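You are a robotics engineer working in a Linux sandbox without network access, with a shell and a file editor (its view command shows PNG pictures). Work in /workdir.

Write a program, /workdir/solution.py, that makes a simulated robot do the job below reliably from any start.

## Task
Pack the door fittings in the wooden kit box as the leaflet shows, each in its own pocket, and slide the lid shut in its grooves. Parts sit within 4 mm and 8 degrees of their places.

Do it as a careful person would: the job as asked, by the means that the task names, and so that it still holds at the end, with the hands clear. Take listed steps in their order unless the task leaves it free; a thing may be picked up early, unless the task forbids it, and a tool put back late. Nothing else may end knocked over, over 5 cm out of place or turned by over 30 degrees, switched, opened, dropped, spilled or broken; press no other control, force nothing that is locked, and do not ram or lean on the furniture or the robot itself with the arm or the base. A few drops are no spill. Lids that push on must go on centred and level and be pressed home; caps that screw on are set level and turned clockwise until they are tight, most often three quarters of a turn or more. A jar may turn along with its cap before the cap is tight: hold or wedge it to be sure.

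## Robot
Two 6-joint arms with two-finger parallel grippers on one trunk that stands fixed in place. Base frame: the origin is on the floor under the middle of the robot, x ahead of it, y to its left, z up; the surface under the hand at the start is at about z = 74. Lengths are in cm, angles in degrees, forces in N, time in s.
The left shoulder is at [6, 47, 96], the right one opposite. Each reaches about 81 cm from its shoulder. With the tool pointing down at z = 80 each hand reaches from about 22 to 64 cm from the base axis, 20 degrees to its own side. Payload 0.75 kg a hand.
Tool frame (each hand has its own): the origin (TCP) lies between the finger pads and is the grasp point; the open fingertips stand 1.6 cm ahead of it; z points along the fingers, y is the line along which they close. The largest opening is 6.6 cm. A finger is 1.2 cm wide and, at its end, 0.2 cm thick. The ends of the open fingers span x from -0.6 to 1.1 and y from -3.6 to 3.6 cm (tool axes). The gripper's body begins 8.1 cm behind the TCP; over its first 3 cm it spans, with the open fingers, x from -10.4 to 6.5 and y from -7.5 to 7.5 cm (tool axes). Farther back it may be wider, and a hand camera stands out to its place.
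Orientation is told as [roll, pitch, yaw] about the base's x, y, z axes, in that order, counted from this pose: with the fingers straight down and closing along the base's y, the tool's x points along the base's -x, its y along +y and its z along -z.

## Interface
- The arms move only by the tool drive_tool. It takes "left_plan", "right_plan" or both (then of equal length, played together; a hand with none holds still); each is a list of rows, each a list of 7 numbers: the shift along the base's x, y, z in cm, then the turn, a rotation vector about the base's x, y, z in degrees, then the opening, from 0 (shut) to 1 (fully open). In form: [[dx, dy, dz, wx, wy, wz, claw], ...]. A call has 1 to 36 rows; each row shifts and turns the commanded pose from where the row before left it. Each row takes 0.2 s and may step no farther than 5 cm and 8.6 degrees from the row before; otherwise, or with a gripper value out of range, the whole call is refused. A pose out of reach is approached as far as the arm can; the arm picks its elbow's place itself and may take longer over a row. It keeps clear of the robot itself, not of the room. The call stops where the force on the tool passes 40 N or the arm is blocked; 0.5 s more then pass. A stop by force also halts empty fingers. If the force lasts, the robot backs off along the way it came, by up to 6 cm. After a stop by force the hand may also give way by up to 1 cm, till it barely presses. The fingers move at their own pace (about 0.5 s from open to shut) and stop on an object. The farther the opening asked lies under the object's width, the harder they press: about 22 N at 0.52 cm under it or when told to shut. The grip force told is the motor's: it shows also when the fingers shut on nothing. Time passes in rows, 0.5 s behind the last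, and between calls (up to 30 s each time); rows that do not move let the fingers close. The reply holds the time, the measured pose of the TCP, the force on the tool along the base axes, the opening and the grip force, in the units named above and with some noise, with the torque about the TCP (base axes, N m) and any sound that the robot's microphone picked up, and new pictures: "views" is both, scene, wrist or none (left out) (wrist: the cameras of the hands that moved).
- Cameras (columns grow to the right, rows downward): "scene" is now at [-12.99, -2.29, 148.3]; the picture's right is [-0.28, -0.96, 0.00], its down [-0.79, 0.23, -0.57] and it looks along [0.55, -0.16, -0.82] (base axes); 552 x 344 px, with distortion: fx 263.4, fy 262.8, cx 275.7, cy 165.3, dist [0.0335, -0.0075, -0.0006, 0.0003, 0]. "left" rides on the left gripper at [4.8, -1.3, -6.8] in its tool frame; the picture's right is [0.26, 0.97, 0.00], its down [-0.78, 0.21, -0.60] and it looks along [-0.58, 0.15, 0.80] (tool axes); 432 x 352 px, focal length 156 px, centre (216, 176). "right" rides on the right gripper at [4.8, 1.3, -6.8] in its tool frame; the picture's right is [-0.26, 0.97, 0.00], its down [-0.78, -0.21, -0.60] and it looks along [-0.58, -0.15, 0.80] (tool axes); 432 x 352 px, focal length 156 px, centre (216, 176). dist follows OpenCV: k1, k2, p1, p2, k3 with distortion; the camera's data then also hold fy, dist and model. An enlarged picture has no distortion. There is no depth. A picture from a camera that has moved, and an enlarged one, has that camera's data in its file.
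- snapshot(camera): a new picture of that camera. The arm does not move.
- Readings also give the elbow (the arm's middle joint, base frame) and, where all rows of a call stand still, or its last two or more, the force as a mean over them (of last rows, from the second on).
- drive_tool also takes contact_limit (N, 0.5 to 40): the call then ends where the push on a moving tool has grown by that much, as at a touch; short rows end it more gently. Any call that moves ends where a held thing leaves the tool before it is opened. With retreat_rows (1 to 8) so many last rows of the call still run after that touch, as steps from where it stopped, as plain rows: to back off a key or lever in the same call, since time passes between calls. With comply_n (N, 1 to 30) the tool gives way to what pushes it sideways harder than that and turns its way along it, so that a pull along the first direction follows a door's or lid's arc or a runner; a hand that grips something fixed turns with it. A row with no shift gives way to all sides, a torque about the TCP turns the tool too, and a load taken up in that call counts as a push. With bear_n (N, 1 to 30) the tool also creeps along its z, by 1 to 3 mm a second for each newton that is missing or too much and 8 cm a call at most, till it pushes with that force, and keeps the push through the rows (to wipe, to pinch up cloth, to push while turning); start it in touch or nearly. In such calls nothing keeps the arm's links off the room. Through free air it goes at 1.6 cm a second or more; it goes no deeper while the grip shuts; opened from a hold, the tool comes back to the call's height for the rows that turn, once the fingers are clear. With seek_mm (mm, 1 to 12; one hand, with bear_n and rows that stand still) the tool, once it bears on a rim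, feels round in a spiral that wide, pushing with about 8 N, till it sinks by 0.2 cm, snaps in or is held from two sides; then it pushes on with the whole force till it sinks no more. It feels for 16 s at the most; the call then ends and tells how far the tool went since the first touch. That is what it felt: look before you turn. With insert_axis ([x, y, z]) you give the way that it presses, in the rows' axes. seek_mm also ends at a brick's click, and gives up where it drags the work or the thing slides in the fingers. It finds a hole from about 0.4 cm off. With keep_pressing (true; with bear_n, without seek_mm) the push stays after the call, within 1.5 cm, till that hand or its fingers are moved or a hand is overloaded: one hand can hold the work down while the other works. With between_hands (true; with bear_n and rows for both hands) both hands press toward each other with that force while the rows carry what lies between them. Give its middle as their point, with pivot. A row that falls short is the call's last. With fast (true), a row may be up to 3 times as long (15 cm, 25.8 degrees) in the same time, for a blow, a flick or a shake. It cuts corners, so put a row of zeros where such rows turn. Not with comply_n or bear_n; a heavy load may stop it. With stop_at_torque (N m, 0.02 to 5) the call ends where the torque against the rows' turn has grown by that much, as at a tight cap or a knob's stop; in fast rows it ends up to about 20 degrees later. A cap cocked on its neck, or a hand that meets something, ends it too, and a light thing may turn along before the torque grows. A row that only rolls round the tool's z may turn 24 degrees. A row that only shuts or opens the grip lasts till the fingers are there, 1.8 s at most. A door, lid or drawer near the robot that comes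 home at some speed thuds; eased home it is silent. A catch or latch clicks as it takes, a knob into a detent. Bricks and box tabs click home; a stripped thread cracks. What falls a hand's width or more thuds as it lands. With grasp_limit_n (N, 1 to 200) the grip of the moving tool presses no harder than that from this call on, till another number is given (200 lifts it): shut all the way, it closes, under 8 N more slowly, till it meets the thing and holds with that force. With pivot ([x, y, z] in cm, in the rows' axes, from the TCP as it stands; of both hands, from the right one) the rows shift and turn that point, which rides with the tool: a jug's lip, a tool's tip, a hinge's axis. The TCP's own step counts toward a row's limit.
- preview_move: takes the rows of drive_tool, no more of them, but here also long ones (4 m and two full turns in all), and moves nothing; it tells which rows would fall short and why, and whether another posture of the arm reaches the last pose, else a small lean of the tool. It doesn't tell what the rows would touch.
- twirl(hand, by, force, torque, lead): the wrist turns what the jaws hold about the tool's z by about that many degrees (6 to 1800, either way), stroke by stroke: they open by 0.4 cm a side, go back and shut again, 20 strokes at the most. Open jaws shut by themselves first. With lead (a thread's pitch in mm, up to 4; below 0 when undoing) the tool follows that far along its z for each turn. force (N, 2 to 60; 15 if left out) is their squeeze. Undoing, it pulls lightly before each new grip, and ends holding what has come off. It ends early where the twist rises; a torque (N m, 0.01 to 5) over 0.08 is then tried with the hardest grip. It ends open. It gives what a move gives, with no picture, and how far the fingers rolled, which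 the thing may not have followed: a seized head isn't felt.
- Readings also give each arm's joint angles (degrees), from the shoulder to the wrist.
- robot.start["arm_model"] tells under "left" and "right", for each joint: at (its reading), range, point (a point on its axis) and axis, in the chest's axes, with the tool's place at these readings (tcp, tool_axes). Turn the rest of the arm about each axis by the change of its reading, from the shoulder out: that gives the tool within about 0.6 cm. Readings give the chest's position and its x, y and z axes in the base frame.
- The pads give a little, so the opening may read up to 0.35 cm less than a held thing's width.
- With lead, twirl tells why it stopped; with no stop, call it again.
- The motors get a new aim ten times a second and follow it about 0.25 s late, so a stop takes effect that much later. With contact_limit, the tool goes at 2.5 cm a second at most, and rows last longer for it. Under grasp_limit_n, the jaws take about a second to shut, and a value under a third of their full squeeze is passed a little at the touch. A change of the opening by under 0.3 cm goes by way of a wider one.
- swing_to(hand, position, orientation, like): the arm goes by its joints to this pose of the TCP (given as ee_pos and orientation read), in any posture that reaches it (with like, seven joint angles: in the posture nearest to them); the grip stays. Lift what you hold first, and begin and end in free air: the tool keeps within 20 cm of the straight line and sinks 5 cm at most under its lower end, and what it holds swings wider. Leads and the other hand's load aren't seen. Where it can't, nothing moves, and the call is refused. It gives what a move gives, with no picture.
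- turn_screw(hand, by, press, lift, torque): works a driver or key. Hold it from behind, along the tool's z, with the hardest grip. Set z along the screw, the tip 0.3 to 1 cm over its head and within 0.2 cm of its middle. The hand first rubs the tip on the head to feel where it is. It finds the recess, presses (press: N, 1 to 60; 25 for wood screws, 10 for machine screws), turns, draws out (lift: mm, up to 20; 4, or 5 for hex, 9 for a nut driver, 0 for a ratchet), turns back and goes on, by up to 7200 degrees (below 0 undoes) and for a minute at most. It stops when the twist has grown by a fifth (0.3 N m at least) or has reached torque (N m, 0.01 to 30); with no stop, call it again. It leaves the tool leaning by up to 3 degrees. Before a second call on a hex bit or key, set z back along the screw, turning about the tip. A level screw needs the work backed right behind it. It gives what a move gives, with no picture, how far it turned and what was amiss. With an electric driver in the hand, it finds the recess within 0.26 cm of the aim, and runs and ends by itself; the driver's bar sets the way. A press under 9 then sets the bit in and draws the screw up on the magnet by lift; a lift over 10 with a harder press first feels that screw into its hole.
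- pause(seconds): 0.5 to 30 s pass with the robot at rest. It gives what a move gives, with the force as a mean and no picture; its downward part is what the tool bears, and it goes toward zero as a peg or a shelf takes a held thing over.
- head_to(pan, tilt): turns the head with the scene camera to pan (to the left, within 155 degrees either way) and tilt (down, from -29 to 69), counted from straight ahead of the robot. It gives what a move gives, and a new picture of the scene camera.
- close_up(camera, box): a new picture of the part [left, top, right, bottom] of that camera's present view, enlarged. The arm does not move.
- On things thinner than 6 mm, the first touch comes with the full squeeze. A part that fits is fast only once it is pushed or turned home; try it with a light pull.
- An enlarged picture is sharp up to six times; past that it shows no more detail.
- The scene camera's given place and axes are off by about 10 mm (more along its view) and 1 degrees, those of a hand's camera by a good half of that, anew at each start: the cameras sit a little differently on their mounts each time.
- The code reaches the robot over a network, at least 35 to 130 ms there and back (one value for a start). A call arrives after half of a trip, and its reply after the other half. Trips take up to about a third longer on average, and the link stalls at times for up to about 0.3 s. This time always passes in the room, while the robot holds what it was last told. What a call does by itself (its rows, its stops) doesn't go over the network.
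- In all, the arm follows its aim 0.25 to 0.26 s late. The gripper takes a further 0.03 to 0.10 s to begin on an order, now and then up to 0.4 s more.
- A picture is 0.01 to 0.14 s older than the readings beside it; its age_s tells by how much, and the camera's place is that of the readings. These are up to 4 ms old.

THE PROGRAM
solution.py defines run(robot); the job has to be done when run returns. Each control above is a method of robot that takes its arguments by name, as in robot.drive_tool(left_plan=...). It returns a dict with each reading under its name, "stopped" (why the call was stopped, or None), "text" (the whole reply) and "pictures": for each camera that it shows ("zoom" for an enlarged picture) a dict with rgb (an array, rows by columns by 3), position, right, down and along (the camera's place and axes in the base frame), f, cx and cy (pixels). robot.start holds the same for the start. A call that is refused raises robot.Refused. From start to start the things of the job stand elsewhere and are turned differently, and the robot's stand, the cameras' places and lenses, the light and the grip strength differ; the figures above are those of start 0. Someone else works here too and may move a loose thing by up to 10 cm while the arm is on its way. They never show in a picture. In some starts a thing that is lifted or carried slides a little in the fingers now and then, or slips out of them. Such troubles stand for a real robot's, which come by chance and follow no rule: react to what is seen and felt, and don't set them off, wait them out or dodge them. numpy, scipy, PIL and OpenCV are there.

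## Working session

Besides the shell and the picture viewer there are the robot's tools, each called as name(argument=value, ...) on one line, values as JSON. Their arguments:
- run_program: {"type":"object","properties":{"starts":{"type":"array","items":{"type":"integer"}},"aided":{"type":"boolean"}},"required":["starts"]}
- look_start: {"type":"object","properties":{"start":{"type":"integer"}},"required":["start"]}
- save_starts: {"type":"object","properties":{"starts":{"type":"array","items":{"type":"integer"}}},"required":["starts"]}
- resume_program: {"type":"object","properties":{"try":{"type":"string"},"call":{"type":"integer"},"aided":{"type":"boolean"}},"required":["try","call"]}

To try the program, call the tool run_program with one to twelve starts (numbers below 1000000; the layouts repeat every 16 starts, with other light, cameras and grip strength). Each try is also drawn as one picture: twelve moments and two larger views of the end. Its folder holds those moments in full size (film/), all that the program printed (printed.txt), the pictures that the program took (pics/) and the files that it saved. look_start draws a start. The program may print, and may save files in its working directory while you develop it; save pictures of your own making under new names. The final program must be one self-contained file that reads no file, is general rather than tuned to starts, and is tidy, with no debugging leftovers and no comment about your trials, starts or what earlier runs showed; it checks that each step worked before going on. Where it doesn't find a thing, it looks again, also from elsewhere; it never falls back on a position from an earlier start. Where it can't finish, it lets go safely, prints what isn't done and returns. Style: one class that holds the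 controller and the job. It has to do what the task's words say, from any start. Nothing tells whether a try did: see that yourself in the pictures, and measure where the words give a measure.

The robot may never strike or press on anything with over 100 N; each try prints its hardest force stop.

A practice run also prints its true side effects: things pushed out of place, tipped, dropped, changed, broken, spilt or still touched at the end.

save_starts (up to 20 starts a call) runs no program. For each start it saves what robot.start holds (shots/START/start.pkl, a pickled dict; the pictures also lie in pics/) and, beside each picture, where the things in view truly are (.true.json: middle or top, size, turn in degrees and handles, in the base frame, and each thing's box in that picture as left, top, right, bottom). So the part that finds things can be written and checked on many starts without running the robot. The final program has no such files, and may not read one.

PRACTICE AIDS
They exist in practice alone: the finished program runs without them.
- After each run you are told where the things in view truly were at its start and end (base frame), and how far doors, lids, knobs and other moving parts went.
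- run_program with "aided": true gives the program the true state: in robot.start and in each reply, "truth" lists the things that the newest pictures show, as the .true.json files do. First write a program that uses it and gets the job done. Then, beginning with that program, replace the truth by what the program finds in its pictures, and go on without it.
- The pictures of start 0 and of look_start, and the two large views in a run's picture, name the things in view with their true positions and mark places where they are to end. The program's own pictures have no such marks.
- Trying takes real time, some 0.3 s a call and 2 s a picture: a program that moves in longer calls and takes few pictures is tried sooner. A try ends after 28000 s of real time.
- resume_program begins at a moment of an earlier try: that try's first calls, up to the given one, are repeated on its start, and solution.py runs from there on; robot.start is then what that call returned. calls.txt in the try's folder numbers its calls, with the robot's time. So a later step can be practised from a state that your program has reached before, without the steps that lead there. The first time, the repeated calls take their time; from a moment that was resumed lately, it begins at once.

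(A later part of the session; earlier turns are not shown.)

run_program(starts=[124,1015,1011,1017,1007,1000,1018,1003], aided=true)

```text
start 124: the program ran to its end; ended at 1905 s after 847 calls; force stops 0; side effects: none; picture: runs/039_start124/film.png
truly, at the start (base frame, cm): wooden kit box middle [59.5, -11.7, 77.4], turned -83.0 degrees; sliding lid middle [36.9, -10.7, 75.2], turned -91.0 degrees; wall spacer middle [35.2, 16.1, 75.9], turned 121.0 degrees; wall spacer middle [30.9, 9.8, 75.9], turned 144.0 degrees; wall spacer middle [47.3, 22.8, 75.9], turned 111.0 degrees; wall spacer middle [41.3, 8.7, 75.9], turned 110.0 degrees; coach screw middle [38.6, 23.6, 74.6], turned 89.0 degrees; coach screw middle [42.6, 15.1, 74.6], turned 70.0 degrees; coach screw middle [67.3, 12.3, 74.6], turned -48.0 degrees; coach screw middle [46.0, 27.8, 74.6], turned -88.0 degrees; track stop middle [55.8, -34.9, 75.8], turned -31.0 degrees; track stop middle [63.6, -40.8, 75.8], turned -102.0 degrees; anti-jump disc middle [49.3, -42.9, 74.9], turned 127.0 degrees; anti-jump disc middle [31.5, -31.3, 74.9], turned -99.0 degrees; floor guide middle [37.5, -47.1, 75.7], turned 168.0 degrees; wax pot middle [41.3, -40.8, 76.3], turned 0.0 degrees
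truly, at the end (base frame, cm): wooden kit box middle [36.3, -9.9, 77.4], turned -94.0 degrees; sliding lid middle [29.7, -49.4, 75.2], turned -77.0 degrees; wall spacer middle [42.3, -3.7, 76.5], turned 73.0 degrees; wall spacer middle [42.6, 0.9, 76.5], turned 90.0 degrees; wall spacer middle [41.9, -8.2, 76.5], turned 145.0 degrees; wall spacer middle [41.5, -12.9, 76.5], turned 161.0 degrees; coach screw middle [33.4, 2.1, 76.0], turned -94.0 degrees; coach screw middle [33.0, -3.4, 76.0], turned -94.0 degrees; coach screw middle [32.9, -6.3, 76.0], turned -94.0 degrees; coach screw middle [33.2, -0.6, 76.0], turned -94.0 degrees; track stop middle [36.2, -12.6, 76.4], turned -94.0 degrees; track stop middle [35.7, -19.8, 76.4], turned 86.0 degrees; anti-jump disc middle [31.0, -10.6, 76.1], turned 46.0 degrees; anti-jump disc middle [30.5, -15.8, 76.1], turned -96.0 degrees; floor guide middle [41.0, -45.8, 74.8], turned -84.0 degrees; wax pot middle [40.8, -20.2, 76.9], turned 86.0 degrees
Setback: stopped in row 9 (right hand): the held thing left the tool; the commanded pose is now the measured one
Setback: the coach screw does not find its pocket
Setback: there is no way to grip the coach screw
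Setback: there is no way to touch the coach screw
Setback: there is no way to grip the coach screw
Setback: there is no way to touch the coach screw
Setback: there is no way to grip the coach screw
Setback: there is no way to touch the coach screw
Setback: the coach screw is not where it was
Setback: the coach screw is not where it was
Setback: there is no way to grip the coach screw
Setback: the coach screw is not where it was
Setback: there is no way to grip the floor guide
Setback: there is no way to grip the floor guide
Setback: there is no way to grip the floor guide
Setback: there is no way to grip the floor guide
Setback: there is no way to grip the floor guide
Setback: there is no way to grip the floor guide
Setback: there is no way to grip the coach screw
Setback: there is no way to touch the coach screw
Setback: the coach screw is not where it was
Setback: the coach screw is not where it was
Setback: no further coach screw is to be found
Setback: there is no way to grip the coach screw
Setback: the fingers do not get round the coach screw
Setback: there is no way to grip the floor guide
Setback: there is no way to grip the floor guide
Setback: there is no way to grip the floor guide
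Setback: there is no way to grip the floor guide
Setback: there is no way to grip the floor guide
Setback: there is no way to grip the floor guide
Setback: there is no way to grip the floor guide
Setback: there is no way to grip the floor guide
Setback: there is no way to grip the floor guide
Setback: there is no way to grip the floor guide
Setback: there is no way to grip the floor guide
Setback: there is no way to grip the floor guide
Setback: there is no way to grip the floor guide
Setback: there is no way to grip the floor guide
Setback: the floor guide is not where it was
Not done: the lid is not shut. Still to be packed: 1 x floor guide.
Last trouble: the floor guide is not where it was.

start 1015: the program ran to its end; ended at 817 s after 391 calls; force stops 0; side effects: none; picture: runs/039_start1015/film.png
truly, at the start (base frame, cm): wooden kit box middle [58.0, 6.4, 77.4], turned -87.0 degrees; sliding lid middle [35.6, 1.2, 75.2], turned -89.0 degrees; wall spacer middle [30.9, 39.8, 75.9], turned -24.0 degrees; wall spacer middle [34.7, 28.6, 75.9], turned 160.0 degrees; wall spacer middle [33.5, 21.2, 75.9], turned 99.0 degrees; wall spacer middle [39.7, 38.4, 75.9], turned 169.0 degrees; coach screw middle [63.4, 30.8, 74.6], turned 143.0 degrees; coach screw middle [52.2, 41.4, 74.6], turned 82.0 degrees; coach screw middle [40.6, 29.7, 74.6], turned 175.0 degrees; coach screw middle [42.4, 42.8, 74.6], turned -86.0 degrees; track stop middle [56.3, -15.3, 75.8], turned 52.0 degrees; track stop middle [63.8, -18.8, 75.8], turned 162.0 degrees; anti-jump disc middle [49.0, -33.3, 74.9], turned -35.0 degrees; anti-jump disc middle [35.3, -22.4, 74.9], turned 7.0 degrees; floor guide middle [46.6, -17.5, 75.7], turned -179.0 degrees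; wax pot middle [41.3, -26.3, 76.3], turned 165.0 degrees
truly, at the end (base frame, cm): wooden kit box middle [48.9, -3.9, 77.4], turned -89.0 degrees; sliding lid middle [48.5, -3.8, 80.8], turned -89.0 degrees; wall spacer middle [54.1, 7.4, 76.5], turned -162.0 degrees; wall spacer middle [54.3, -1.7, 76.5], turned 149.0 degrees; wall spacer middle [54.4, -6.3, 76.5], turned 134.0 degrees; wall spacer middle [54.2, 2.9, 76.5], turned 140.0 degrees
Setback: the anti-jump disc is not where it was
Setback: stopped in row 8 (left hand): the held thing left the tool; the commanded pose is now the measured one

start 1011: the program ran to its end; ended at 827 s after 392 calls; force stops 0; side effects: none; picture: runs/039_start1011/film.png
truly, at the start (base frame, cm): wooden kit box middle [55.8, 0.7, 77.4], turned -93.0 degrees; sliding lid middle [34.6, -1.1, 75.2], turned -88.0 degrees; wall spacer middle [40.5, 21.2, 75.9], turned -8.0 degrees; wall spacer middle [63.7, 24.4, 75.9], turned -110.0 degrees; wall spacer middle [31.4, 27.9, 75.9], turned 32.0 degrees; wall spacer middle [29.1, 19.8, 75.9], turned -144.0 degrees; coach screw middle [48.3, 32.5, 76.0], turned -89.0 degrees; coach screw middle [48.4, 29.1, 76.0], turned -89.0 degrees; coach screw middle [44.1, 37.3, 74.6], turned -90.0 degrees; coach screw middle [39.0, 30.1, 74.6], turned -85.0 degrees; track stop middle [33.9, -25.4, 75.8], turned 30.0 degrees; track stop middle [39.9, -24.6, 75.8], turned -73.0 degrees; anti-jump disc middle [55.2, -24.8, 74.9], turned 11.0 degrees; anti-jump disc middle [43.8, -36.8, 74.9], turned 167.0 degrees; floor guide middle [29.7, -39.5, 75.7], turned 84.0 degrees; wax pot middle [47.0, -24.5, 76.3], turned 132.0 degrees
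truly, at the end (base frame, cm): wooden kit box middle [48.6, -3.1, 77.4], turned -88.0 degrees; sliding lid middle [48.2, -3.1, 80.8], turned 92.0 degrees; wall spacer middle [53.8, 3.7, 76.5], turned -35.0 degrees; wall spacer middle [54.3, -5.5, 76.5], turned -60.0 degrees; wall spacer middle [53.7, 8.2, 76.5], turned -110.0 degrees; wall spacer middle [54.1, -1.0, 76.5], turned 159.0 degrees; coach screw middle [44.8, 3.0, 76.0], turned -88.0 degrees; coach screw middle [44.8, 0.1, 76.0], turned -88.0 degrees; coach screw middle [44.4, 8.5, 76.0], turned -87.0 degrees; track stop middle [48.9, -5.9, 76.4], turned -88.0 degrees; track stop middle [49.1, -13.1, 76.4], turned 92.0 degrees; anti-jump disc middle [43.4, -4.4, 76.1], turned 28.0 degrees; anti-jump disc middle [43.5, -9.7, 76.1], turned -160.0 degrees; floor guide middle [43.9, -14.5, 76.3], turned -88.0 degrees; wax pot middle [54.3, -13.0, 76.9], turned -165.0 degrees; nylon wheel middle [29.0, -90.5, 74.9], turned -90.0 degrees

start 1017: the program ran to its end; ended at 839 s after 405 calls; force stops 0; side effects: none; picture: runs/039_start1017/film.png
truly, at the start (base frame, cm): wooden kit box middle [58.2, 7.2, 77.4], turned -92.0 degrees; sliding lid middle [36.7, 5.4, 75.2], turned -90.0 degrees; wall spacer middle [30.9, 37.7, 75.9], turned 80.0 degrees; wall spacer middle [32.4, 31.0, 75.9], turned -169.0 degrees; wall spacer middle [64.1, 25.8, 75.9], turned -176.0 degrees; wall spacer middle [44.1, 37.8, 75.9], turned -133.0 degrees; coach screw middle [53.0, 40.0, 76.0], turned -92.0 degrees; coach screw middle [60.0, 38.9, 74.6], turned -171.0 degrees; coach screw middle [42.2, 25.7, 74.6], turned -44.0 degrees; coach screw middle [63.1, 31.2, 74.6], turned 79.0 degrees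; track stop middle [72.9, -17.4, 75.8], turned -11.0 degrees; track stop middle [45.0, -19.6, 75.8], turned -51.0 degrees; anti-jump disc middle [55.3, -12.2, 74.9], turned -39.0 degrees; anti-jump disc middle [61.0, -31.5, 74.9], turned 88.0 degrees; floor guide middle [56.8, -22.0, 75.7], turned 39.0 degrees; wax pot middle [44.5, -32.0, 76.3], turned -101.0 degrees
truly, at the end (base frame, cm): wooden kit box middle [47.8, -2.5, 77.4], turned -87.0 degrees; sliding lid middle [47.4, -2.5, 80.8], turned -87.0 degrees; wall spacer middle [53.2, -0.2, 76.5], turned 81.0 degrees; wall spacer middle [52.7, 8.9, 76.5], turned 60.0 degrees; wall spacer middle [53.4, -4.8, 76.5], turned -172.0 degrees; wall spacer middle [52.9, 4.3, 76.5], turned -157.0 degrees; coach screw middle [43.6, 6.2, 76.0], turned -87.0 degrees; coach screw middle [43.5, 9.0, 76.0], turned -87.0 degrees; track stop middle [48.5, -12.4, 76.4], turned 93.0 degrees; track stop middle [48.1, -5.3, 76.4], turned -87.0 degrees; anti-jump disc middle [42.9, -9.1, 76.1], turned 78.0 degrees; anti-jump disc middle [42.5, -4.0, 76.1], turned 120.0 degrees; floor guide middle [43.2, -14.0, 76.3], turned -87.0 degrees; wax pot middle [53.5, -12.2, 76.9], turned -32.0 degrees
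Setback: the anti-jump disc is not where it was

start 1007: the program ran to its end; ended at 852 s after 402 calls; force stops 0; side effects: none; picture: runs/039_start1007/film.png
truly, at the start (base frame, cm): wooden kit box middle [59.7, -4.5, 77.4], turned -94.0 degrees; sliding lid middle [37.7, -6.3, 75.2], turned -90.0 degrees; wall spacer middle [43.2, 21.2, 75.9], turned -55.0 degrees; wall spacer middle [43.3, 13.7, 75.9], turned 1.0 degrees; wall spacer middle [32.5, 27.2, 75.9], turned 36.0 degrees; wall spacer middle [36.8, 20.8, 75.9], turned -116.0 degrees; coach screw middle [55.3, 28.1, 76.0], turned -94.0 degrees; coach screw middle [62.9, 14.4, 74.6], turned -79.0 degrees; coach screw middle [44.4, 30.7, 74.6], turned 72.0 degrees; coach screw middle [63.2, 23.4, 74.6], turned 171.0 degrees; track stop middle [63.8, -43.1, 75.8], turned 149.0 degrees; track stop middle [54.7, -32.0, 75.8], turned -165.0 degrees; anti-jump disc middle [32.2, -28.0, 74.9], turned 1.0 degrees; anti-jump disc middle [45.3, -43.1, 74.9], turned 132.0 degrees; floor guide middle [50.7, -25.1, 75.7], turned 45.0 degrees; wax pot middle [69.2, -37.0, 76.3], turned -81.0 degrees
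truly, at the end (base frame, cm): wooden kit box middle [48.9, -8.3, 77.4], turned -91.0 degrees; sliding lid middle [48.5, -8.2, 80.8], turned -91.0 degrees; wall spacer middle [54.6, 2.8, 76.5], turned 172.0 degrees; wall spacer middle [54.3, -11.0, 76.5], turned 60.0 degrees; wall spacer middle [54.4, -6.3, 76.5], turned -35.0 degrees; coach screw middle [45.3, 3.6, 76.0], turned -91.0 degrees; coach screw middle [45.2, -4.8, 76.0], turned -91.0 degrees; coach screw middle [45.3, 0.8, 76.0], turned -91.0 degrees; coach screw middle [45.3, -2.0, 76.0], turned -91.0 degrees; track stop middle [49.0, -18.2, 76.4], turned 89.0 degrees; track stop middle [49.1, -11.0, 76.4], turned -91.0 degrees; anti-jump disc middle [43.5, -9.4, 76.1], turned 29.0 degrees; anti-jump disc middle [43.5, -14.5, 76.1], turned 177.0 degrees; floor guide middle [43.5, -19.5, 76.3], turned -91.0 degrees; wax pot middle [54.0, -18.4, 76.9], turned -156.0 degrees

start 1000: the program ran to its end; ended at 1299 s after 523 calls; force stops 0; side effects: none; picture: runs/039_start1000/film.png
truly, at the start (base frame, cm): wooden kit box middle [59.0, -6.5, 77.4], turned -85.0 degrees; sliding lid middle [37.2, -4.0, 75.2], turned -91.0 degrees; wall spacer middle [33.6, 16.6, 75.9], turned -40.0 degrees; wall spacer middle [71.1, 20.9, 75.9], turned 149.0 degrees; wall spacer middle [45.4, 18.4, 75.9], turned -1.0 degrees; wall spacer middle [39.9, 19.2, 75.9], turned -46.0 degrees; coach screw middle [29.1, 19.5, 74.6], turned 1.0 degrees; coach screw middle [64.7, 16.9, 74.6], turned 28.0 degrees; coach screw middle [46.3, 29.2, 74.6], turned 166.0 degrees; coach screw middle [33.0, 28.5, 74.6], turned -168.0 degrees; track stop middle [31.0, -23.4, 75.8], turned 19.0 degrees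; track stop middle [69.3, -44.9, 75.8], turned 50.0 degrees; anti-jump disc middle [43.7, -28.5, 74.9], turned -30.0 degrees; anti-jump disc middle [46.2, -34.8, 74.9], turned 140.0 degrees; floor guide middle [64.1, -28.5, 75.7], turned -45.0 degrees; wax pot middle [28.9, -38.3, 76.3], turned 108.0 degrees
truly, at the end (base frame, cm): wooden kit box middle [47.7, -8.9, 77.4], turned -89.0 degrees; sliding lid middle [47.3, -8.8, 80.8], turned -89.0 degrees; wall spacer middle [53.2, -6.7, 76.5], turned 48.0 degrees; wall spacer middle [53.3, -11.4, 76.5], turned 163.0 degrees; wall spacer middle [53.1, -2.2, 76.5], turned -44.0 degrees; wall spacer middle [53.0, 2.4, 76.5], turned 174.0 degrees; track stop middle [48.0, -11.7, 76.4], turned -89.0 degrees; wax pot middle [53.2, -18.9, 76.9], turned -179.0 degrees
Setback: stopped in row 10 (left hand): the held thing left the tool; the commanded pose is now the measured one
Setback: stopped in row 19 (right hand): the held thing left the tool; the commanded pose is now the measured one
Setback: there is no way to grip the track stop
Setback: there is no way to grip the track stop
Setback: there is no way to grip the track stop
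Setback: the fingers missed the track stop
Setback: no further track stop is to be found
Setback: stopped in row 9 (right hand): the held thing left the tool; the commanded pose is now the measured one
Setback: stopped in row 9 (right hand): the held thing left the tool; the commanded pose is now the measured one

start 1018: the program ran to its end; ended at 829 s after 402 calls; force stops 0; side effects: none; picture: runs/039_start1018/film.png
truly, at the start (base frame, cm): wooden kit box middle [59.6, 6.9, 77.4], turned -96.0 degrees; sliding lid middle [36.5, 7.3, 75.2], turned -90.0 degrees; wall spacer middle [31.1, 40.8, 75.9], turned -1.0 degrees; wall spacer middle [44.7, 35.6, 75.9], turned 11.0 degrees; wall spacer middle [44.0, 29.2, 75.9], turned -8.0 degrees; wall spacer middle [37.0, 25.5, 75.9], turned 27.0 degrees; coach screw middle [31.3, 27.2, 74.6], turned -3.0 degrees; coach screw middle [55.3, 41.7, 74.6], turned 86.0 degrees; coach screw middle [35.0, 34.3, 74.6], turned -76.0 degrees; coach screw middle [61.5, 31.3, 74.6], turned -49.0 degrees; track stop middle [53.0, -13.5, 75.8], turned -121.0 degrees; track stop middle [68.7, -18.1, 75.8], turned -11.0 degrees; anti-jump disc middle [44.4, -29.8, 74.9], turned -13.0 degrees; anti-jump disc middle [42.5, -17.9, 74.9], turned -13.0 degrees; floor guide middle [51.8, -23.4, 75.7], turned 158.0 degrees; wax pot middle [36.5, -12.0, 76.3], turned 153.0 degrees
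truly, at the end (base frame, cm): wooden kit box middle [48.5, -5.0, 77.4], turned -87.0 degrees; sliding lid middle [48.1, -4.9, 80.8], turned -87.0 degrees; wall spacer middle [54.0, -2.7, 76.5], turned 6.0 degrees; wall spacer middle [54.2, -7.4, 76.5], turned -58.0 degrees; wall spacer middle [53.3, 6.5, 76.5], turned -146.0 degrees; wall spacer middle [53.6, 2.0, 76.5], turned 23.0 degrees; coach screw middle [44.4, 1.0, 76.0], turned -87.0 degrees; coach screw middle [44.6, -1.8, 76.0], turned -87.0 degrees; track stop middle [48.8, -7.8, 76.4], turned -87.0 degrees; wax pot middle [54.3, -14.7, 76.9], turned -125.0 degrees
Setback: the coach screw is not where it was
Setback: stopped in row 10 (left hand): the held thing left the tool; the commanded pose is now the measured one

start 1003: the program ran to its end; ended at 912 s after 427 calls; force stops 0; side effects: none; picture: runs/039_start1003/film.png
truly, at the start (base frame, cm): wooden kit box middle [61.3, 8.1, 77.4], turned -93.0 degrees; sliding lid middle [38.0, 5.5, 75.2], turned -98.0 degrees; wall spacer middle [29.3, 28.8, 75.9], turned 140.0 degrees; wall spacer middle [45.3, 25.0, 75.9], turned 97.0 degrees; wall spacer middle [35.8, 27.1, 75.9], turned 115.0 degrees; wall spacer middle [41.4, 37.3, 75.9], turned 145.0 degrees; coach screw middle [53.6, 41.5, 74.6], turned 106.0 degrees; coach screw middle [43.2, 29.9, 74.6], turned 75.0 degrees; coach screw middle [62.7, 30.7, 74.6], turned 6.0 degrees; coach screw middle [32.5, 39.1, 74.6], turned 60.0 degrees; track stop middle [57.0, -12.6, 75.8], turned -8.0 degrees; track stop middle [51.6, -23.5, 75.8], turned 44.0 degrees; anti-jump disc middle [46.5, -15.3, 74.9], turned 62.0 degrees; anti-jump disc middle [40.4, -29.8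, 74.9], turned -32.0 degrees; floor guide middle [38.2, -18.3, 75.7], turned 40.0 degrees; wax pot middle [31.6, -33.3, 76.3], turned -164.0 degrees
truly, at the end (base frame, cm): wooden kit box middle [48.1, -2.6, 77.4], turned -88.0 degrees; sliding lid middle [47.7, -2.6, 80.8], turned -88.0 degrees; wall spacer middle [53.5, -0.4, 76.5], turned 141.0 degrees; wall spacer middle [53.2, 8.8, 76.5], turned -39.0 degrees; wall spacer middle [53.8, -5.0, 76.5], turned 48.0 degrees; wall spacer middle [53.4, 4.2, 76.5], turned 121.0 degrees; track stop middle [48.4, -5.4, 76.4], turned -88.0 degrees; wax pot middle [53.9, -12.3, 76.9], turned -94.0 degrees
Setback: the wax pot is not where it was
Setback: stopped in row 20 (left hand): the held thing left the tool; the commanded pose is now the measured one
Setback: stopped in row 8 (left hand): the held thing left the tool; the commanded pose is now the measured one
```

```bash
cd /workdir; grep -v "    fit\|settle\|sits\|search box\|search lid\|  recover\|CK" runs/039_start124/out.txt | cut -c1-170 | head -100
```

```text
[34 115] stock lid:0.3 box:0.5 spacer:0.5 spacer:0.5 spacer:0.7 screw:0.6 disc:0.4 spacer:0.6 screw:0.6 pot:0.3 stop:0.5 screw:0.6 stop:0.5 screw:0.7 disc:0.3 guide:0.3 l
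[34 115]   lid_spot [ 30.  -49.5] -78 inland 5.8 room 1.2
[38 153]   grip floor guide at [ 37.52 -47.23  75.7 ] right cost 0.1 tilt 1 final True op 2.2->0.52 held-plan [ 0.11  0.    0.13  0.   -0.06  0.  ]
[39 155]   STOP stopped in row 9 (right hand): the held thing left the tool; the commanded pose is now the measured one
[39 155] TROUBLE stopped in row 9 (right hand): the held thing left the tool; the commanded pose is now the measured one in ['g', 'set_down', 'travel', 'follow']
[42 161]   search floor guide lacking 1
[48 172] stock lid:0.3 box:0.5 spacer:0.5 spacer:0.5 spacer:0.7 screw:0.6 disc:0.4 spacer:0.6 screw:0.6 pot:0.3 stop:0.5 screw:0.6 stop:0.5 screw:0.7 disc:0.3 guide:0.3 l
[48 172] stock lid:0.3 box:0.5 spacer:0.5 spacer:0.5 spacer:0.7 screw:0.6 disc:0.4 spacer:0.6 screw:0.6 pot:0.3 stop:0.5 screw:0.6 stop:0.5 screw:0.7 disc:0.3 guide:0.3 l
[48 172]   lid_spot [ 30.  -49.5] -78 inland 5.8 room 1.2
[52 197]   grip floor guide at [ 34.43 -46.83  74.77] right cost 2.3 tilt 3 final True op 6.1->4.32 held-plan [-0.05  0.   -0.05  0.   -0.02  0.  ]
[58 208]   set_down [ 47.12 -33.62  74.77] 90
[58 208]   lid_spot [ 30.  -49.5] -78 inland 5.8 room 1.2
[61 217]   grip lid at [ 37.21 -10.91  74.  ] right cost 0.6 tilt 9 final True op 3.3->1.54 held-plan [ 0.12  0.   -0.03  0.    0.59  0.  ]
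[65 228]   set_down [ 30.  -49.5  74. ] -78
[68 236]   grip box at [ 59.76 -12.07  74.  ] right cost 0.5 tilt 10 final True op 2.6->0.87 held-plan [-0.28  0.   -0.    0.    0.01  0.  ]
[83 267]   grip coach screw at [43.12 14.77 74.59] left cost 5.8 tilt 19 final True op 1.9->0.81 held-plan [ 0.1   0.    0.17  0.    0.14 -0.  ]
[90 284]   sink screw False 3 hover [-0.02  0.18] end [ 0.23 -0.4   0.48 -0.76 -0.4  -0.3 ] rim 0.71 lift 0.0 [0.24, 0.14] Fz -5.4 tilt 13
[95 293]   sink screw False 3 hover [-0.3  -0.03] end [ 0.32 -0.38  0.39 -0.94 -0.86 -0.25] rim 0.71 lift 0.0 [0.35, 0.06] Fz -3.2 tilt 13
[100 302]   sink screw False 3 hover [-0.37  0.24] end [ 0.33 -0.44  0.39 -0.67 -0.63 -0.13] rim 0.71 lift 0.0 [0.1, -0.07] Fz -3.2 tilt 13
[105 312]   sink screw False 3 hover [-0.27  0.16] end [ 0.24 -0.5   0.42 -1.11 -0.92  0.63] rim 0.71 lift 0.0 [0.33, 0.01] Fz -2.9 tilt 13
[110 321]   sink screw False 3 hover [-0.43  0.32] end [ 0.48 -0.82  0.56 -1.85 -1.09  0.28] rim 0.71 lift 0.0 [0.43, -0.02] Fz -5.4 tilt 13
[115 332]   sink screw False 3 hover [-0.24 -0.2 ] end [ 0.66 -0.09  0.41  0.1  -0.58  0.04] rim 0.71 lift 0.0 [0.18, -0.11] Fz -4.4 tilt 14
[115 332] TROUBLE the coach screw does not find its pocket in ['pack', 'insert', 'insert', 'insert']
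[123 350]   set_down [66.88 20.38 74.59] 180
[131 357] stock lid:0.1 box:0.3 spacer:0.5 spacer:0.7 spacer:0.7 screw:0.6 disc:0.4 spacer:0.6 screw:0.8 pot:0.3 stop:0.5 screw:0.6 stop:0.5 screw:0.7 disc:0.3 guide:0.4 
[136 373]   grip coach screw at [39.14 23.24 74.59] left cost 6.5 tilt 21 final True op 1.9->0.81 held-plan [ 0.26  0.    0.23 -0.    0.68 -0.  ]
[143 391]   sink screw True 3 hover [0.02 0.08] end [ 0.01  0.04 -0.12  0.14 -0.21  0.17] rim 0.71 lift 0.0 [0.58, 0.11] Fz -5.7 tilt 6
[149 398]   inspect coach screw seated True TRUE [ 0.08 -0.08  0.  ] yaw 0 tilt 0
[153 408]   grip coach screw at [46.54 27.51 74.59] left cost 1.1 tilt 7 final True op 2.5->0.81 held-plan [ 0.26  0.    0.06  0.   -0.15  0.  ]
[160 423]   sink screw False 3 hover [-0.38  0.18] end [ 0.59 -0.62  0.49 -1.14 -0.76  0.24] rim 0.71 lift 0.0 [0.19, -0.01] Fz -4.0 tilt 3
[165 432]   sink screw True 3 hover [-0.    0.03] end [ 0.39 -0.3   0.26 -0.54 -0.78 -0.22] rim 0.71 lift 0.0 [0.26, 0.03] Fz -4.3 tilt 3
[171 440]   inspect coach screw seated False TRUE [0.06 0.27 0.2 ] yaw -1 tilt 5
[175 449]   grip coach screw at [33.14 -0.56 76.33] left cost 0.5 tilt 4 final True op 2.5->0.81 held-plan [-0.01  0.    0.04  0.    0.22  0.  ]
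[182 461]   sink screw True 3 hover [-0.2  -0.04] end [ 0.23 -0.12  0.03 -0.13 -0.95  0.31] rim 0.71 lift 0.0 [0.56, 0.29] Fz -6.7 tilt 3
[188 469]   inspect coach screw seated True TRUE [-0.06 -0.1   0.  ] yaw 1 tilt 0
[194 487]   grip coach screw at [66.93 20.26 74.59] left cost 13.9 tilt 27 final False op 1.9->0.78 held-plan [-0.22  0.    0.12  0.   -0.44  0.  ]
[201 504]   set_down [41.62 19.88 74.59] -60
[205 513]   grip coach screw at [41.92 19.92 74.59] left cost 0.8 tilt 2 final True op 2.5->0.81 held-plan [ 0.19  0.    0.1   0.   -0.04  0.  ]
[212 526]   sink screw True 3 hover [-0.24 -0.05] end [ 0.22 -0.18 -0.14 -0.39  0.2   0.17] rim 0.71 lift 0.0 [0.6, 0.03] Fz -3.8 tilt 0
[218 534]   inspect coach screw seated True TRUE [-0.05 -0.11  0.  ] yaw 1 tilt 0
[218 534] TROUBLE there is no way to grip the coach screw in ['persist', 'pack', 'pack', 'take']
[222 544] TROUBLE there is no way to touch the coach screw in ['g', 'drag', 'g', 'plan_drag']
[225 550]   search coach screw lacking 0
[231 556] stock lid:0.1 box:0.3 spacer:0.5 spacer:0.7 spacer:0.6 disc:0.4 spacer:0.6 pot:0.3 stop:0.5 stop:0.5 disc:0.3 guide:0.4 screw:0.7 lacking []
[231 556] TROUBLE there is no way to grip the coach screw in ['persist', 'pack', 'pack', 'take']
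[235 569] TROUBLE there is no way to touch the coach screw in ['g', 'drag', 'g', 'plan_drag']
[238 575]   search coach screw lacking 0
[244 581] stock lid:0.1 box:0.3 spacer:0.5 spacer:0.7 spacer:0.6 disc:0.4 spacer:0.6 pot:0.3 stop:0.5 stop:0.5 disc:0.3 guide:0.4 screw:0.7 lacking []
[244 581] TROUBLE there is no way to grip the coach screw in ['persist', 'pack', 'pack', 'take']
[248 594] TROUBLE there is no way to touch the coach screw in ['g', 'drag', 'g', 'plan_drag']
[251 601]   search coach screw lacking 1
[257 607] stock lid:0.1 box:0.3 spacer:0.5 spacer:0.7 spacer:0.6 disc:0.4 spacer:0.6 pot:0.3 stop:0.5 stop:0.5 disc:0.3 guide:0.4 screw:22.4[ 40.86 -24.24  76.09] lacking
[259 619] TROUBLE the coach screw is not where it was in ['pack', 'take', 'examine', 'sight']
[262 624]   search coach screw lacking 0
[268 631] stock lid:0.1 box:0.3 spacer:0.5 spacer:0.7 spacer:0.6 disc:0.4 spacer:0.6 pot:0.3 stop:0.5 stop:0.5 disc:0.3 guide:0.4 screw:20.3[ 44.67 -19.87  76.09] lacking
[270 645] TROUBLE the coach screw is not where it was in ['pack', 'take', 'examine', 'sight']
[273 652]   search coach screw lacking 0
[279 660] stock lid:0.1 box:0.3 spacer:0.5 spacer:0.7 spacer:0.6 disc:0.4 spacer:0.6 pot:0.3 stop:0.5 stop:0.5 disc:0.3 guide:0.4 screw:21.8[ 39.94 -23.98  76.09] lacking
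[279 660] TROUBLE there is no way to grip the coach screw in ['pack', 'pack', 'move_aside', 'take']
[283 674] TROUBLE the coach screw is not where it was in ['g', 'free_up', 'examine', 'sight']
[286 677]   search coach screw lacking 1
[292 685] stock lid:0.1 box:0.3 spacer:0.5 spacer:0.7 spacer:0.6 disc:0.4 spacer:0.6 pot:0.3 stop:0.5 stop:0.5 disc:0.3 guide:0.4 screw:0.7 lacking []
[292 685] TROUBLE there is no way to grip the floor guide in ['persist', 'pack', 'pack', 'take']
[296 699]   free_up floor guide [ 47.36 -33.46  74.77]
[302 707] stock lid:0.1 box:0.3 spacer:0.5 spacer:0.7 spacer:0.6 disc:0.4 spacer:0.6 pot:0.3 stop:0.5 stop:0.5 disc:0.3 guide:0.3 screw:0.7 lacking []
[302 707] TROUBLE there is no way to grip the floor guide in ['persist', 'pack', 'pack', 'take']
[306 720]   plan_drag [ 47.69 -33.32  76.73] tilt 0 way [-3.9  -2.25  0.  ] [0. 0. 0.]
[310 732]   drag floor guide [ 47.36 -33.43  74.77]
[310 732]   free_up floor guide [ 47.36 -33.43  74.77]
[311 735]   search floor guide lacking 1
[317 743] stock lid:0.1 box:0.3 spacer:0.5 spacer:0.7 spacer:0.6 disc:0.4 spacer:0.6 pot:0.3 stop:0.5 stop:0.5 disc:0.3 screw:0.7 guide:0.4 lacking []
[317 743] TROUBLE there is no way to grip the floor guide in ['persist', 'pack', 'pack', 'take']
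[321 771]   free_up floor guide [ 44.62 -35.03  74.77]
[327 779] stock lid:0.1 box:0.3 spacer:0.5 spacer:0.7 spacer:0.6 disc:0.4 spacer:0.6 pot:0.2 stop:0.5 stop:0.5 disc:0.3 screw:0.7 guide:0.3 lacking []
[327 779] TROUBLE there is no way to grip the floor guide in ['persist', 'pack', 'pack', 'take']
[335 802]   grip wax pot at [ 41.35 -40.98  76.3 ] right cost 0.1 tilt 0 final True op 4.8->2.93 held-plan [-0.06  0.    0.02  0.   -0.04  0.  ]
[341 812]   set_down [ 54.12 -49.88  76.3 ] 105
[341 812]   free_up floor guide [ 44.75 -35.04  74.77]
[347 820] stock lid:0.1 box:0.3 spacer:0.5 spacer:0.7 spacer:0.6 disc:0.4 spacer:0.6 pot:0.3 stop:0.5 stop:0.5 disc:0.3 screw:0.7 guide:0.3 lacking []
[347 820] TROUBLE there is no way to grip the floor guide in ['persist', 'pack', 'pack', 'take']
[351 833]   plan_drag [ 45.01 -34.89  76.73] tilt 0 way [-3.9  -2.25  0.  ] [0. 0. 0.]
[355 846]   drag floor guide [ 44.68 -35.    74.77]
[355 846]   free_up floor guide [ 44.68 -35.    74.77]
[356 848]   search floor guide lacking 1
[362 858] stock lid:0.1 box:0.3 spacer:0.5 spacer:0.7 spacer:0.6 disc:0.4 spacer:0.6 pot:0.3 stop:0.5 stop:0.5 disc:0.3 screw:0.7 guide:0.4 lacking []
[362 858] TROUBLE there is no way to grip the floor guide in ['persist', 'pack', 'pack', 'take']
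[366 886]   free_up floor guide [ 41.41 -36.92  74.77]
[372 893] stock lid:0.1 box:0.3 spacer:0.5 spacer:0.7 spacer:0.6 disc:0.4 spacer:0.6 pot:0.3 stop:0.5 stop:0.5 disc:0.3 screw:0.7 guide:0.2 lacking []
[376 909]   grip anti-jump disc at [ 49.41 -43.1   74.91] right cost 0.4 tilt 0 final True op 5.1->3.25 held-plan [ 0.13  0.   -0.1   0.    0.03  0.  ]
[383 925]   sink disc False 2 hover [-0.33  0.07] end [ 0.16  0.13  0.63  0.04 -0.14  0.11] rim 0.78 lift 0.0 [0.04] Fz 9.4 tilt 0
[386 929]   sink disc False 1 hover [-0.16 -0.17] end [ 0.13  0.17  0.74  0.18 -0.27  0.16] rim 0.78 lift 0.0 [] Fz 6.0 tilt 0
[390 934]   sink disc True 2 hover [0.05 0.03] end [ 0.06  0.07 -0.02 -0.26  0.07  0.11] rim 0.78 lift 0.0 [0.54] Fz 5.7 tilt 1
[396 939]   inspect anti-jump disc seated True TRUE [-0.03  0.07 -0.03] yaw 140 tilt 0
[400 947]   grip anti-jump disc at [ 31.66 -31.5   74.91] right cost 0.6 tilt 10 final True op 5.1->3.22 held-plan [ 0.09  0.   -0.01  0.    0.23  0.  ]
[407 958]   sink disc True 3 hover [ 0.   -0.06] end [-0.06 -0.05 -0.    0.14  0.08  0.21] rim 0.78 lift 0.0 [0.68, 0.19] Fz 9.8 tilt 1
[413 963]   inspect anti-jump disc seated True TRUE [ 0.09 -0.07 -0.03] yaw -1 tilt 0
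[417 972]   grip track stop at [ 55.97 -35.17  75.8 ] right cost 0.4 tilt 0 final True op 4.1->2.35 held-plan [ 0.21  0.   -0.1   0.    0.04  0.  ]
[422 982]   sink stop False 1 hover [-0.12  0.02] end [ 0.13  0.08  1.3   0.44 -0.25  0.34] rim 1.35 lift 0.0 [] Fz 9.2 tilt 0
[425 986]   sink stop False 1 hover [-0.13 -0.08] end [ 0.11  0.14  1.27  0.61 -0.05 -0.1 ] rim 1.35 lift 0.0 [] Fz 4.5 tilt 1
[430 993]   sink stop True 3 hover [0.07 0.11] end [-0.01 -0.07 -0.07  0.11 -0.1   0.11] rim 1.35 lift 0.0 [1.08, 0.57] Fz 5.5 tilt 0
```

```bash
cd /workdir; grep -v "    fit\|settle\|sits\|search box\|search lid\|  recover\|CK\|stock" runs/039_start124/out.txt | cut -c1-170 | awk -F'[][ ]' '$2>510 && $2<660' | grep -i "screw" | head -24; echo; grep -v "    fit\|settle\|sits\|search box\|search lid\|  recover\|stock" runs/039_start1000/out.txt | cut -c1-170 | sed -n '/row 19/,/no further/p'; ls runs/039_start124/dbg | grep ck | tr '\n' ' '
```

```text
[556 1199]   check_packing empty 2 TRUE-OFF ['coach screw [-2.8  -0.19  0.  ] tilt 0', 'floor guide [14.99 12.5  -1.55] tilt 107']
[556 1199] TROUBLE there is no way to grip the coach screw in ['persist', 'pack', 'pack', 'take']
[560 1211] TROUBLE there is no way to touch the coach screw in ['g', 'drag', 'g', 'plan_drag']
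[563 1217]   search coach screw lacking 1
[571 1237] TROUBLE the coach screw is not where it was in ['pack', 'take', 'examine', 'sight']
[574 1242]   search coach screw lacking 1
[582 1263] TROUBLE the coach screw is not where it was in ['pack', 'take', 'examine', 'sight']
[585 1267]   search coach screw lacking 1
[601 1314]   search coach screw lacking 1
[601 1314] TROUBLE no further coach screw is to be found in ['persist', 'pack', 'pack', 'next_part']
[609 1323] TROUBLE there is no way to grip the coach screw in ['persist', 'pack', 'pack', 'take']
[618 1351]   drag coach screw [67.82 11.92 74.59]
[618 1351]   free_up coach screw [67.82 11.92 74.59]
[619 1356]   search coach screw lacking 0
[628 1378] TROUBLE the fingers do not get round the coach screw in ['pack', 'take', 'g', 'grip']
[631 1386]   search coach screw lacking 0
[642 1409]   grip coach screw at [64.05  9.97 74.59] left cost 20.7 tilt 29 final False op 1.6->0.81 held-plan [-0.05  0.    0.11 -0.   -0.25  0.  ]
[654 1432]   grip coach screw at [43.39 21.84 74.59] left cost 2.5 tilt 10 final True op 1.9->0.81 held-plan [ 0.37  0.   -0.06 -0.    0.19 -0.  ]

[203 489]   STOP stopped in row 19 (right hand): the held thing left the tool; the commanded pose is now the measured one
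[203 489] TROUBLE stopped in row 19 (right hand): the held thing left the tool; the commanded pose is now the measured one in ['insert', 'insert', 'travel', 'follow']
[206 495]   search track stop lacking 1
[212 512] CK 212 pack
[219 554] TROUBLE there is no way to grip the track stop in ['persist', 'pack', 'pack', 'take']
[223 561]   plan_drag [ 35.7  -14.25  79.79] tilt 0 way [0.  4.5 0. ] [0. 0. 0.]
[227 573]   drag track stop [ 35.71 -14.6   77.03]
[227 573]   free_up track stop [ 35.71 -14.6   77.03]
[228 577]   search track stop lacking 0
[235 601] CK 235 pack
[235 601] TROUBLE there is no way to grip the track stop in ['persist', 'pack', 'pack', 'take']
[240 616]   free_up track stop [ 35.22 -11.82  77.14]
[247 627] CK 247 pack
[247 627] TROUBLE there is no way to grip the track stop in ['persist', 'pack', 'pack', 'take']
[252 643]   plan_drag [ 35.53 -11.58  80.73] tilt 0 way [0.  4.5 0. ] [0. 0. 0.]
[257 656]   drag track stop [ 35.3  -11.85  77.24]
[257 656]   free_up track stop [ 35.3  -11.85  77.24]
[258 658]   search track stop lacking 0
[265 676] CK 265 pack
[269 693] TROUBLE the fingers missed the track stop in ['pack', 'take', 'g', 'grip']
[273 701]   search track stop lacking 1
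[279 716] CK 279 pack
[284 748]   grip track stop at [ 70.33 -44.23  75.8 ] right cost 5.7 tilt 20 final True op 5.3->3.55 held-plan [-0.02  0.   -0.01  0.   -0.07  0.  ]
[291 762]   sink stop True 3 hover [-0.04  0.1 ] end [ 0.   -0.07 -0.1  -0.14 -0.22 -0.05] rim 1.35 lift 0.0 [1.1, 0.53] Fz 3.0 tilt 1
[297 767]   inspect track stop seated True TRUE [ 0.09  0.05 -0.05] yaw -1 tilt 0
[297 767] CK 297 pack
[306 834]   search track stop lacking 1
[306 834] TROUBLE no further track stop is to be found in ['persist', 'pack', 'pack', 'next_part']
ck131.pkl ck149.pkl ck188.pkl ck218.pkl ck231.pkl ck244.pkl ck257.pkl ck268.pkl ck279.pkl ck292.pkl ck302.pkl ck317.pkl ck327.pkl ck34.pkl ck347.pkl ck362.pkl ck372.pkl ck396.pkl ck413.pkl ck436.pkl ck459.pkl ck479.pkl ck48.pkl ck496.pkl ck516.pkl ck533.pkl ck556.pkl ck569.pkl ck580.pkl ck591.pkl ck609.pkl ck625.pkl ck637.pkl ck672.pkl ck688.pkl ck698.pkl ck713.pkl ck723.pkl ck738.pkl ck748.pkl ck763.pkl ck774.pkl ck78.pkl ck789.pkl ck799.pkl ck814.pkl ck824.pkl ck840.pkl 
```

```bash
cd /workdir; cat tools/cl.py | head -20; python3 tools/cl.py 039_start124:218:129 2>&1 | tail -2; ls runs/039_start124/dbg | grep "over.*png" | tr '\n' ' '
```

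```text
# cl.py run:ck:over ... -> top view with clutter (red low, magenta tall), table (green), things (cyan)
import sys; A=sys.argv[1:]; sys.argv=sys.argv[:1]
exec(open('/workdir/tools/ck.py').read())
ims=[]
for a in A:
    r,c,o=a.split(':'); k=loadck(f'runs/{r}/dbg/ck{c}.pkl'); im,P=topimg(f'runs/{r}/dbg/over{o}.png',14,88,-100,54,.2); im=im.copy(); px=lambda p:(int((54-p[1])/.2),int((88-p[0])/.2))
    for m,col in ((k.clutter.at(P)>75,(0,0,255)),(k.clutter.at(P)>85,(255,0,255)),(k.table.at(P)>0,(0,255,0))):
        cv2.drawContours(im,cv2.findContours(m.astype(np.uint8),cv2.RETR_LIST,cv2.CHAIN_APPROX_NONE)[0],-1,col,1)
    for th in k.things: cv2.polylines(im,[cv2.convexHull(np.array([px(p) for p in th.corners]))],True,(255,255,0),1)
    ims.append(im)
mont(ims,min(len(ims),2))
  File "<string>", line 10, in topimg
FileNotFoundError: [Errno 2] No such file or directory: 'runs/039_start124/dbg/over129.pkl'
over131.png over231.png over244.png over257.png over268.png over279.png over292.png over302.png over317.png over327.png over34.png over347.png over362.png over372.png over48.png over569.png over580.png over591.png over609.png over625.png over637.png over688.png over698.png over7.png over713.png over723.png over738.png over748.png over763.png over773.png over78.png over789.png over799.png over814.png over824.png over840.png 
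```

```bash
cd /workdir && wc -l src/*.py && cat dev.json && ls runs | tail -20
```

```text
   132 src/a_geometry.py
   122 src/b_shapes.py
   227 src/c_things.py
   231 src/d_vision.py
   179 src/e_arm.py
   114 src/f_planning.py
   289 src/g_finding.py
   184 src/h_control.py
   142 src/i_survey.py
   419 src/j_handling.py
   289 src/k_job.py
   108 src/l_closing.py
     8 src/z_run.py
  2444 total
{}
036_start96
036_start97
036_start98
036_start99
037_start113
037_start120
037_start121
037_start122
037_start123
037_start124
037_start125
037_start97
039_start1000
039_start1003
039_start1007
039_start1011
039_start1015
039_start1017
039_start1018
039_start124
```

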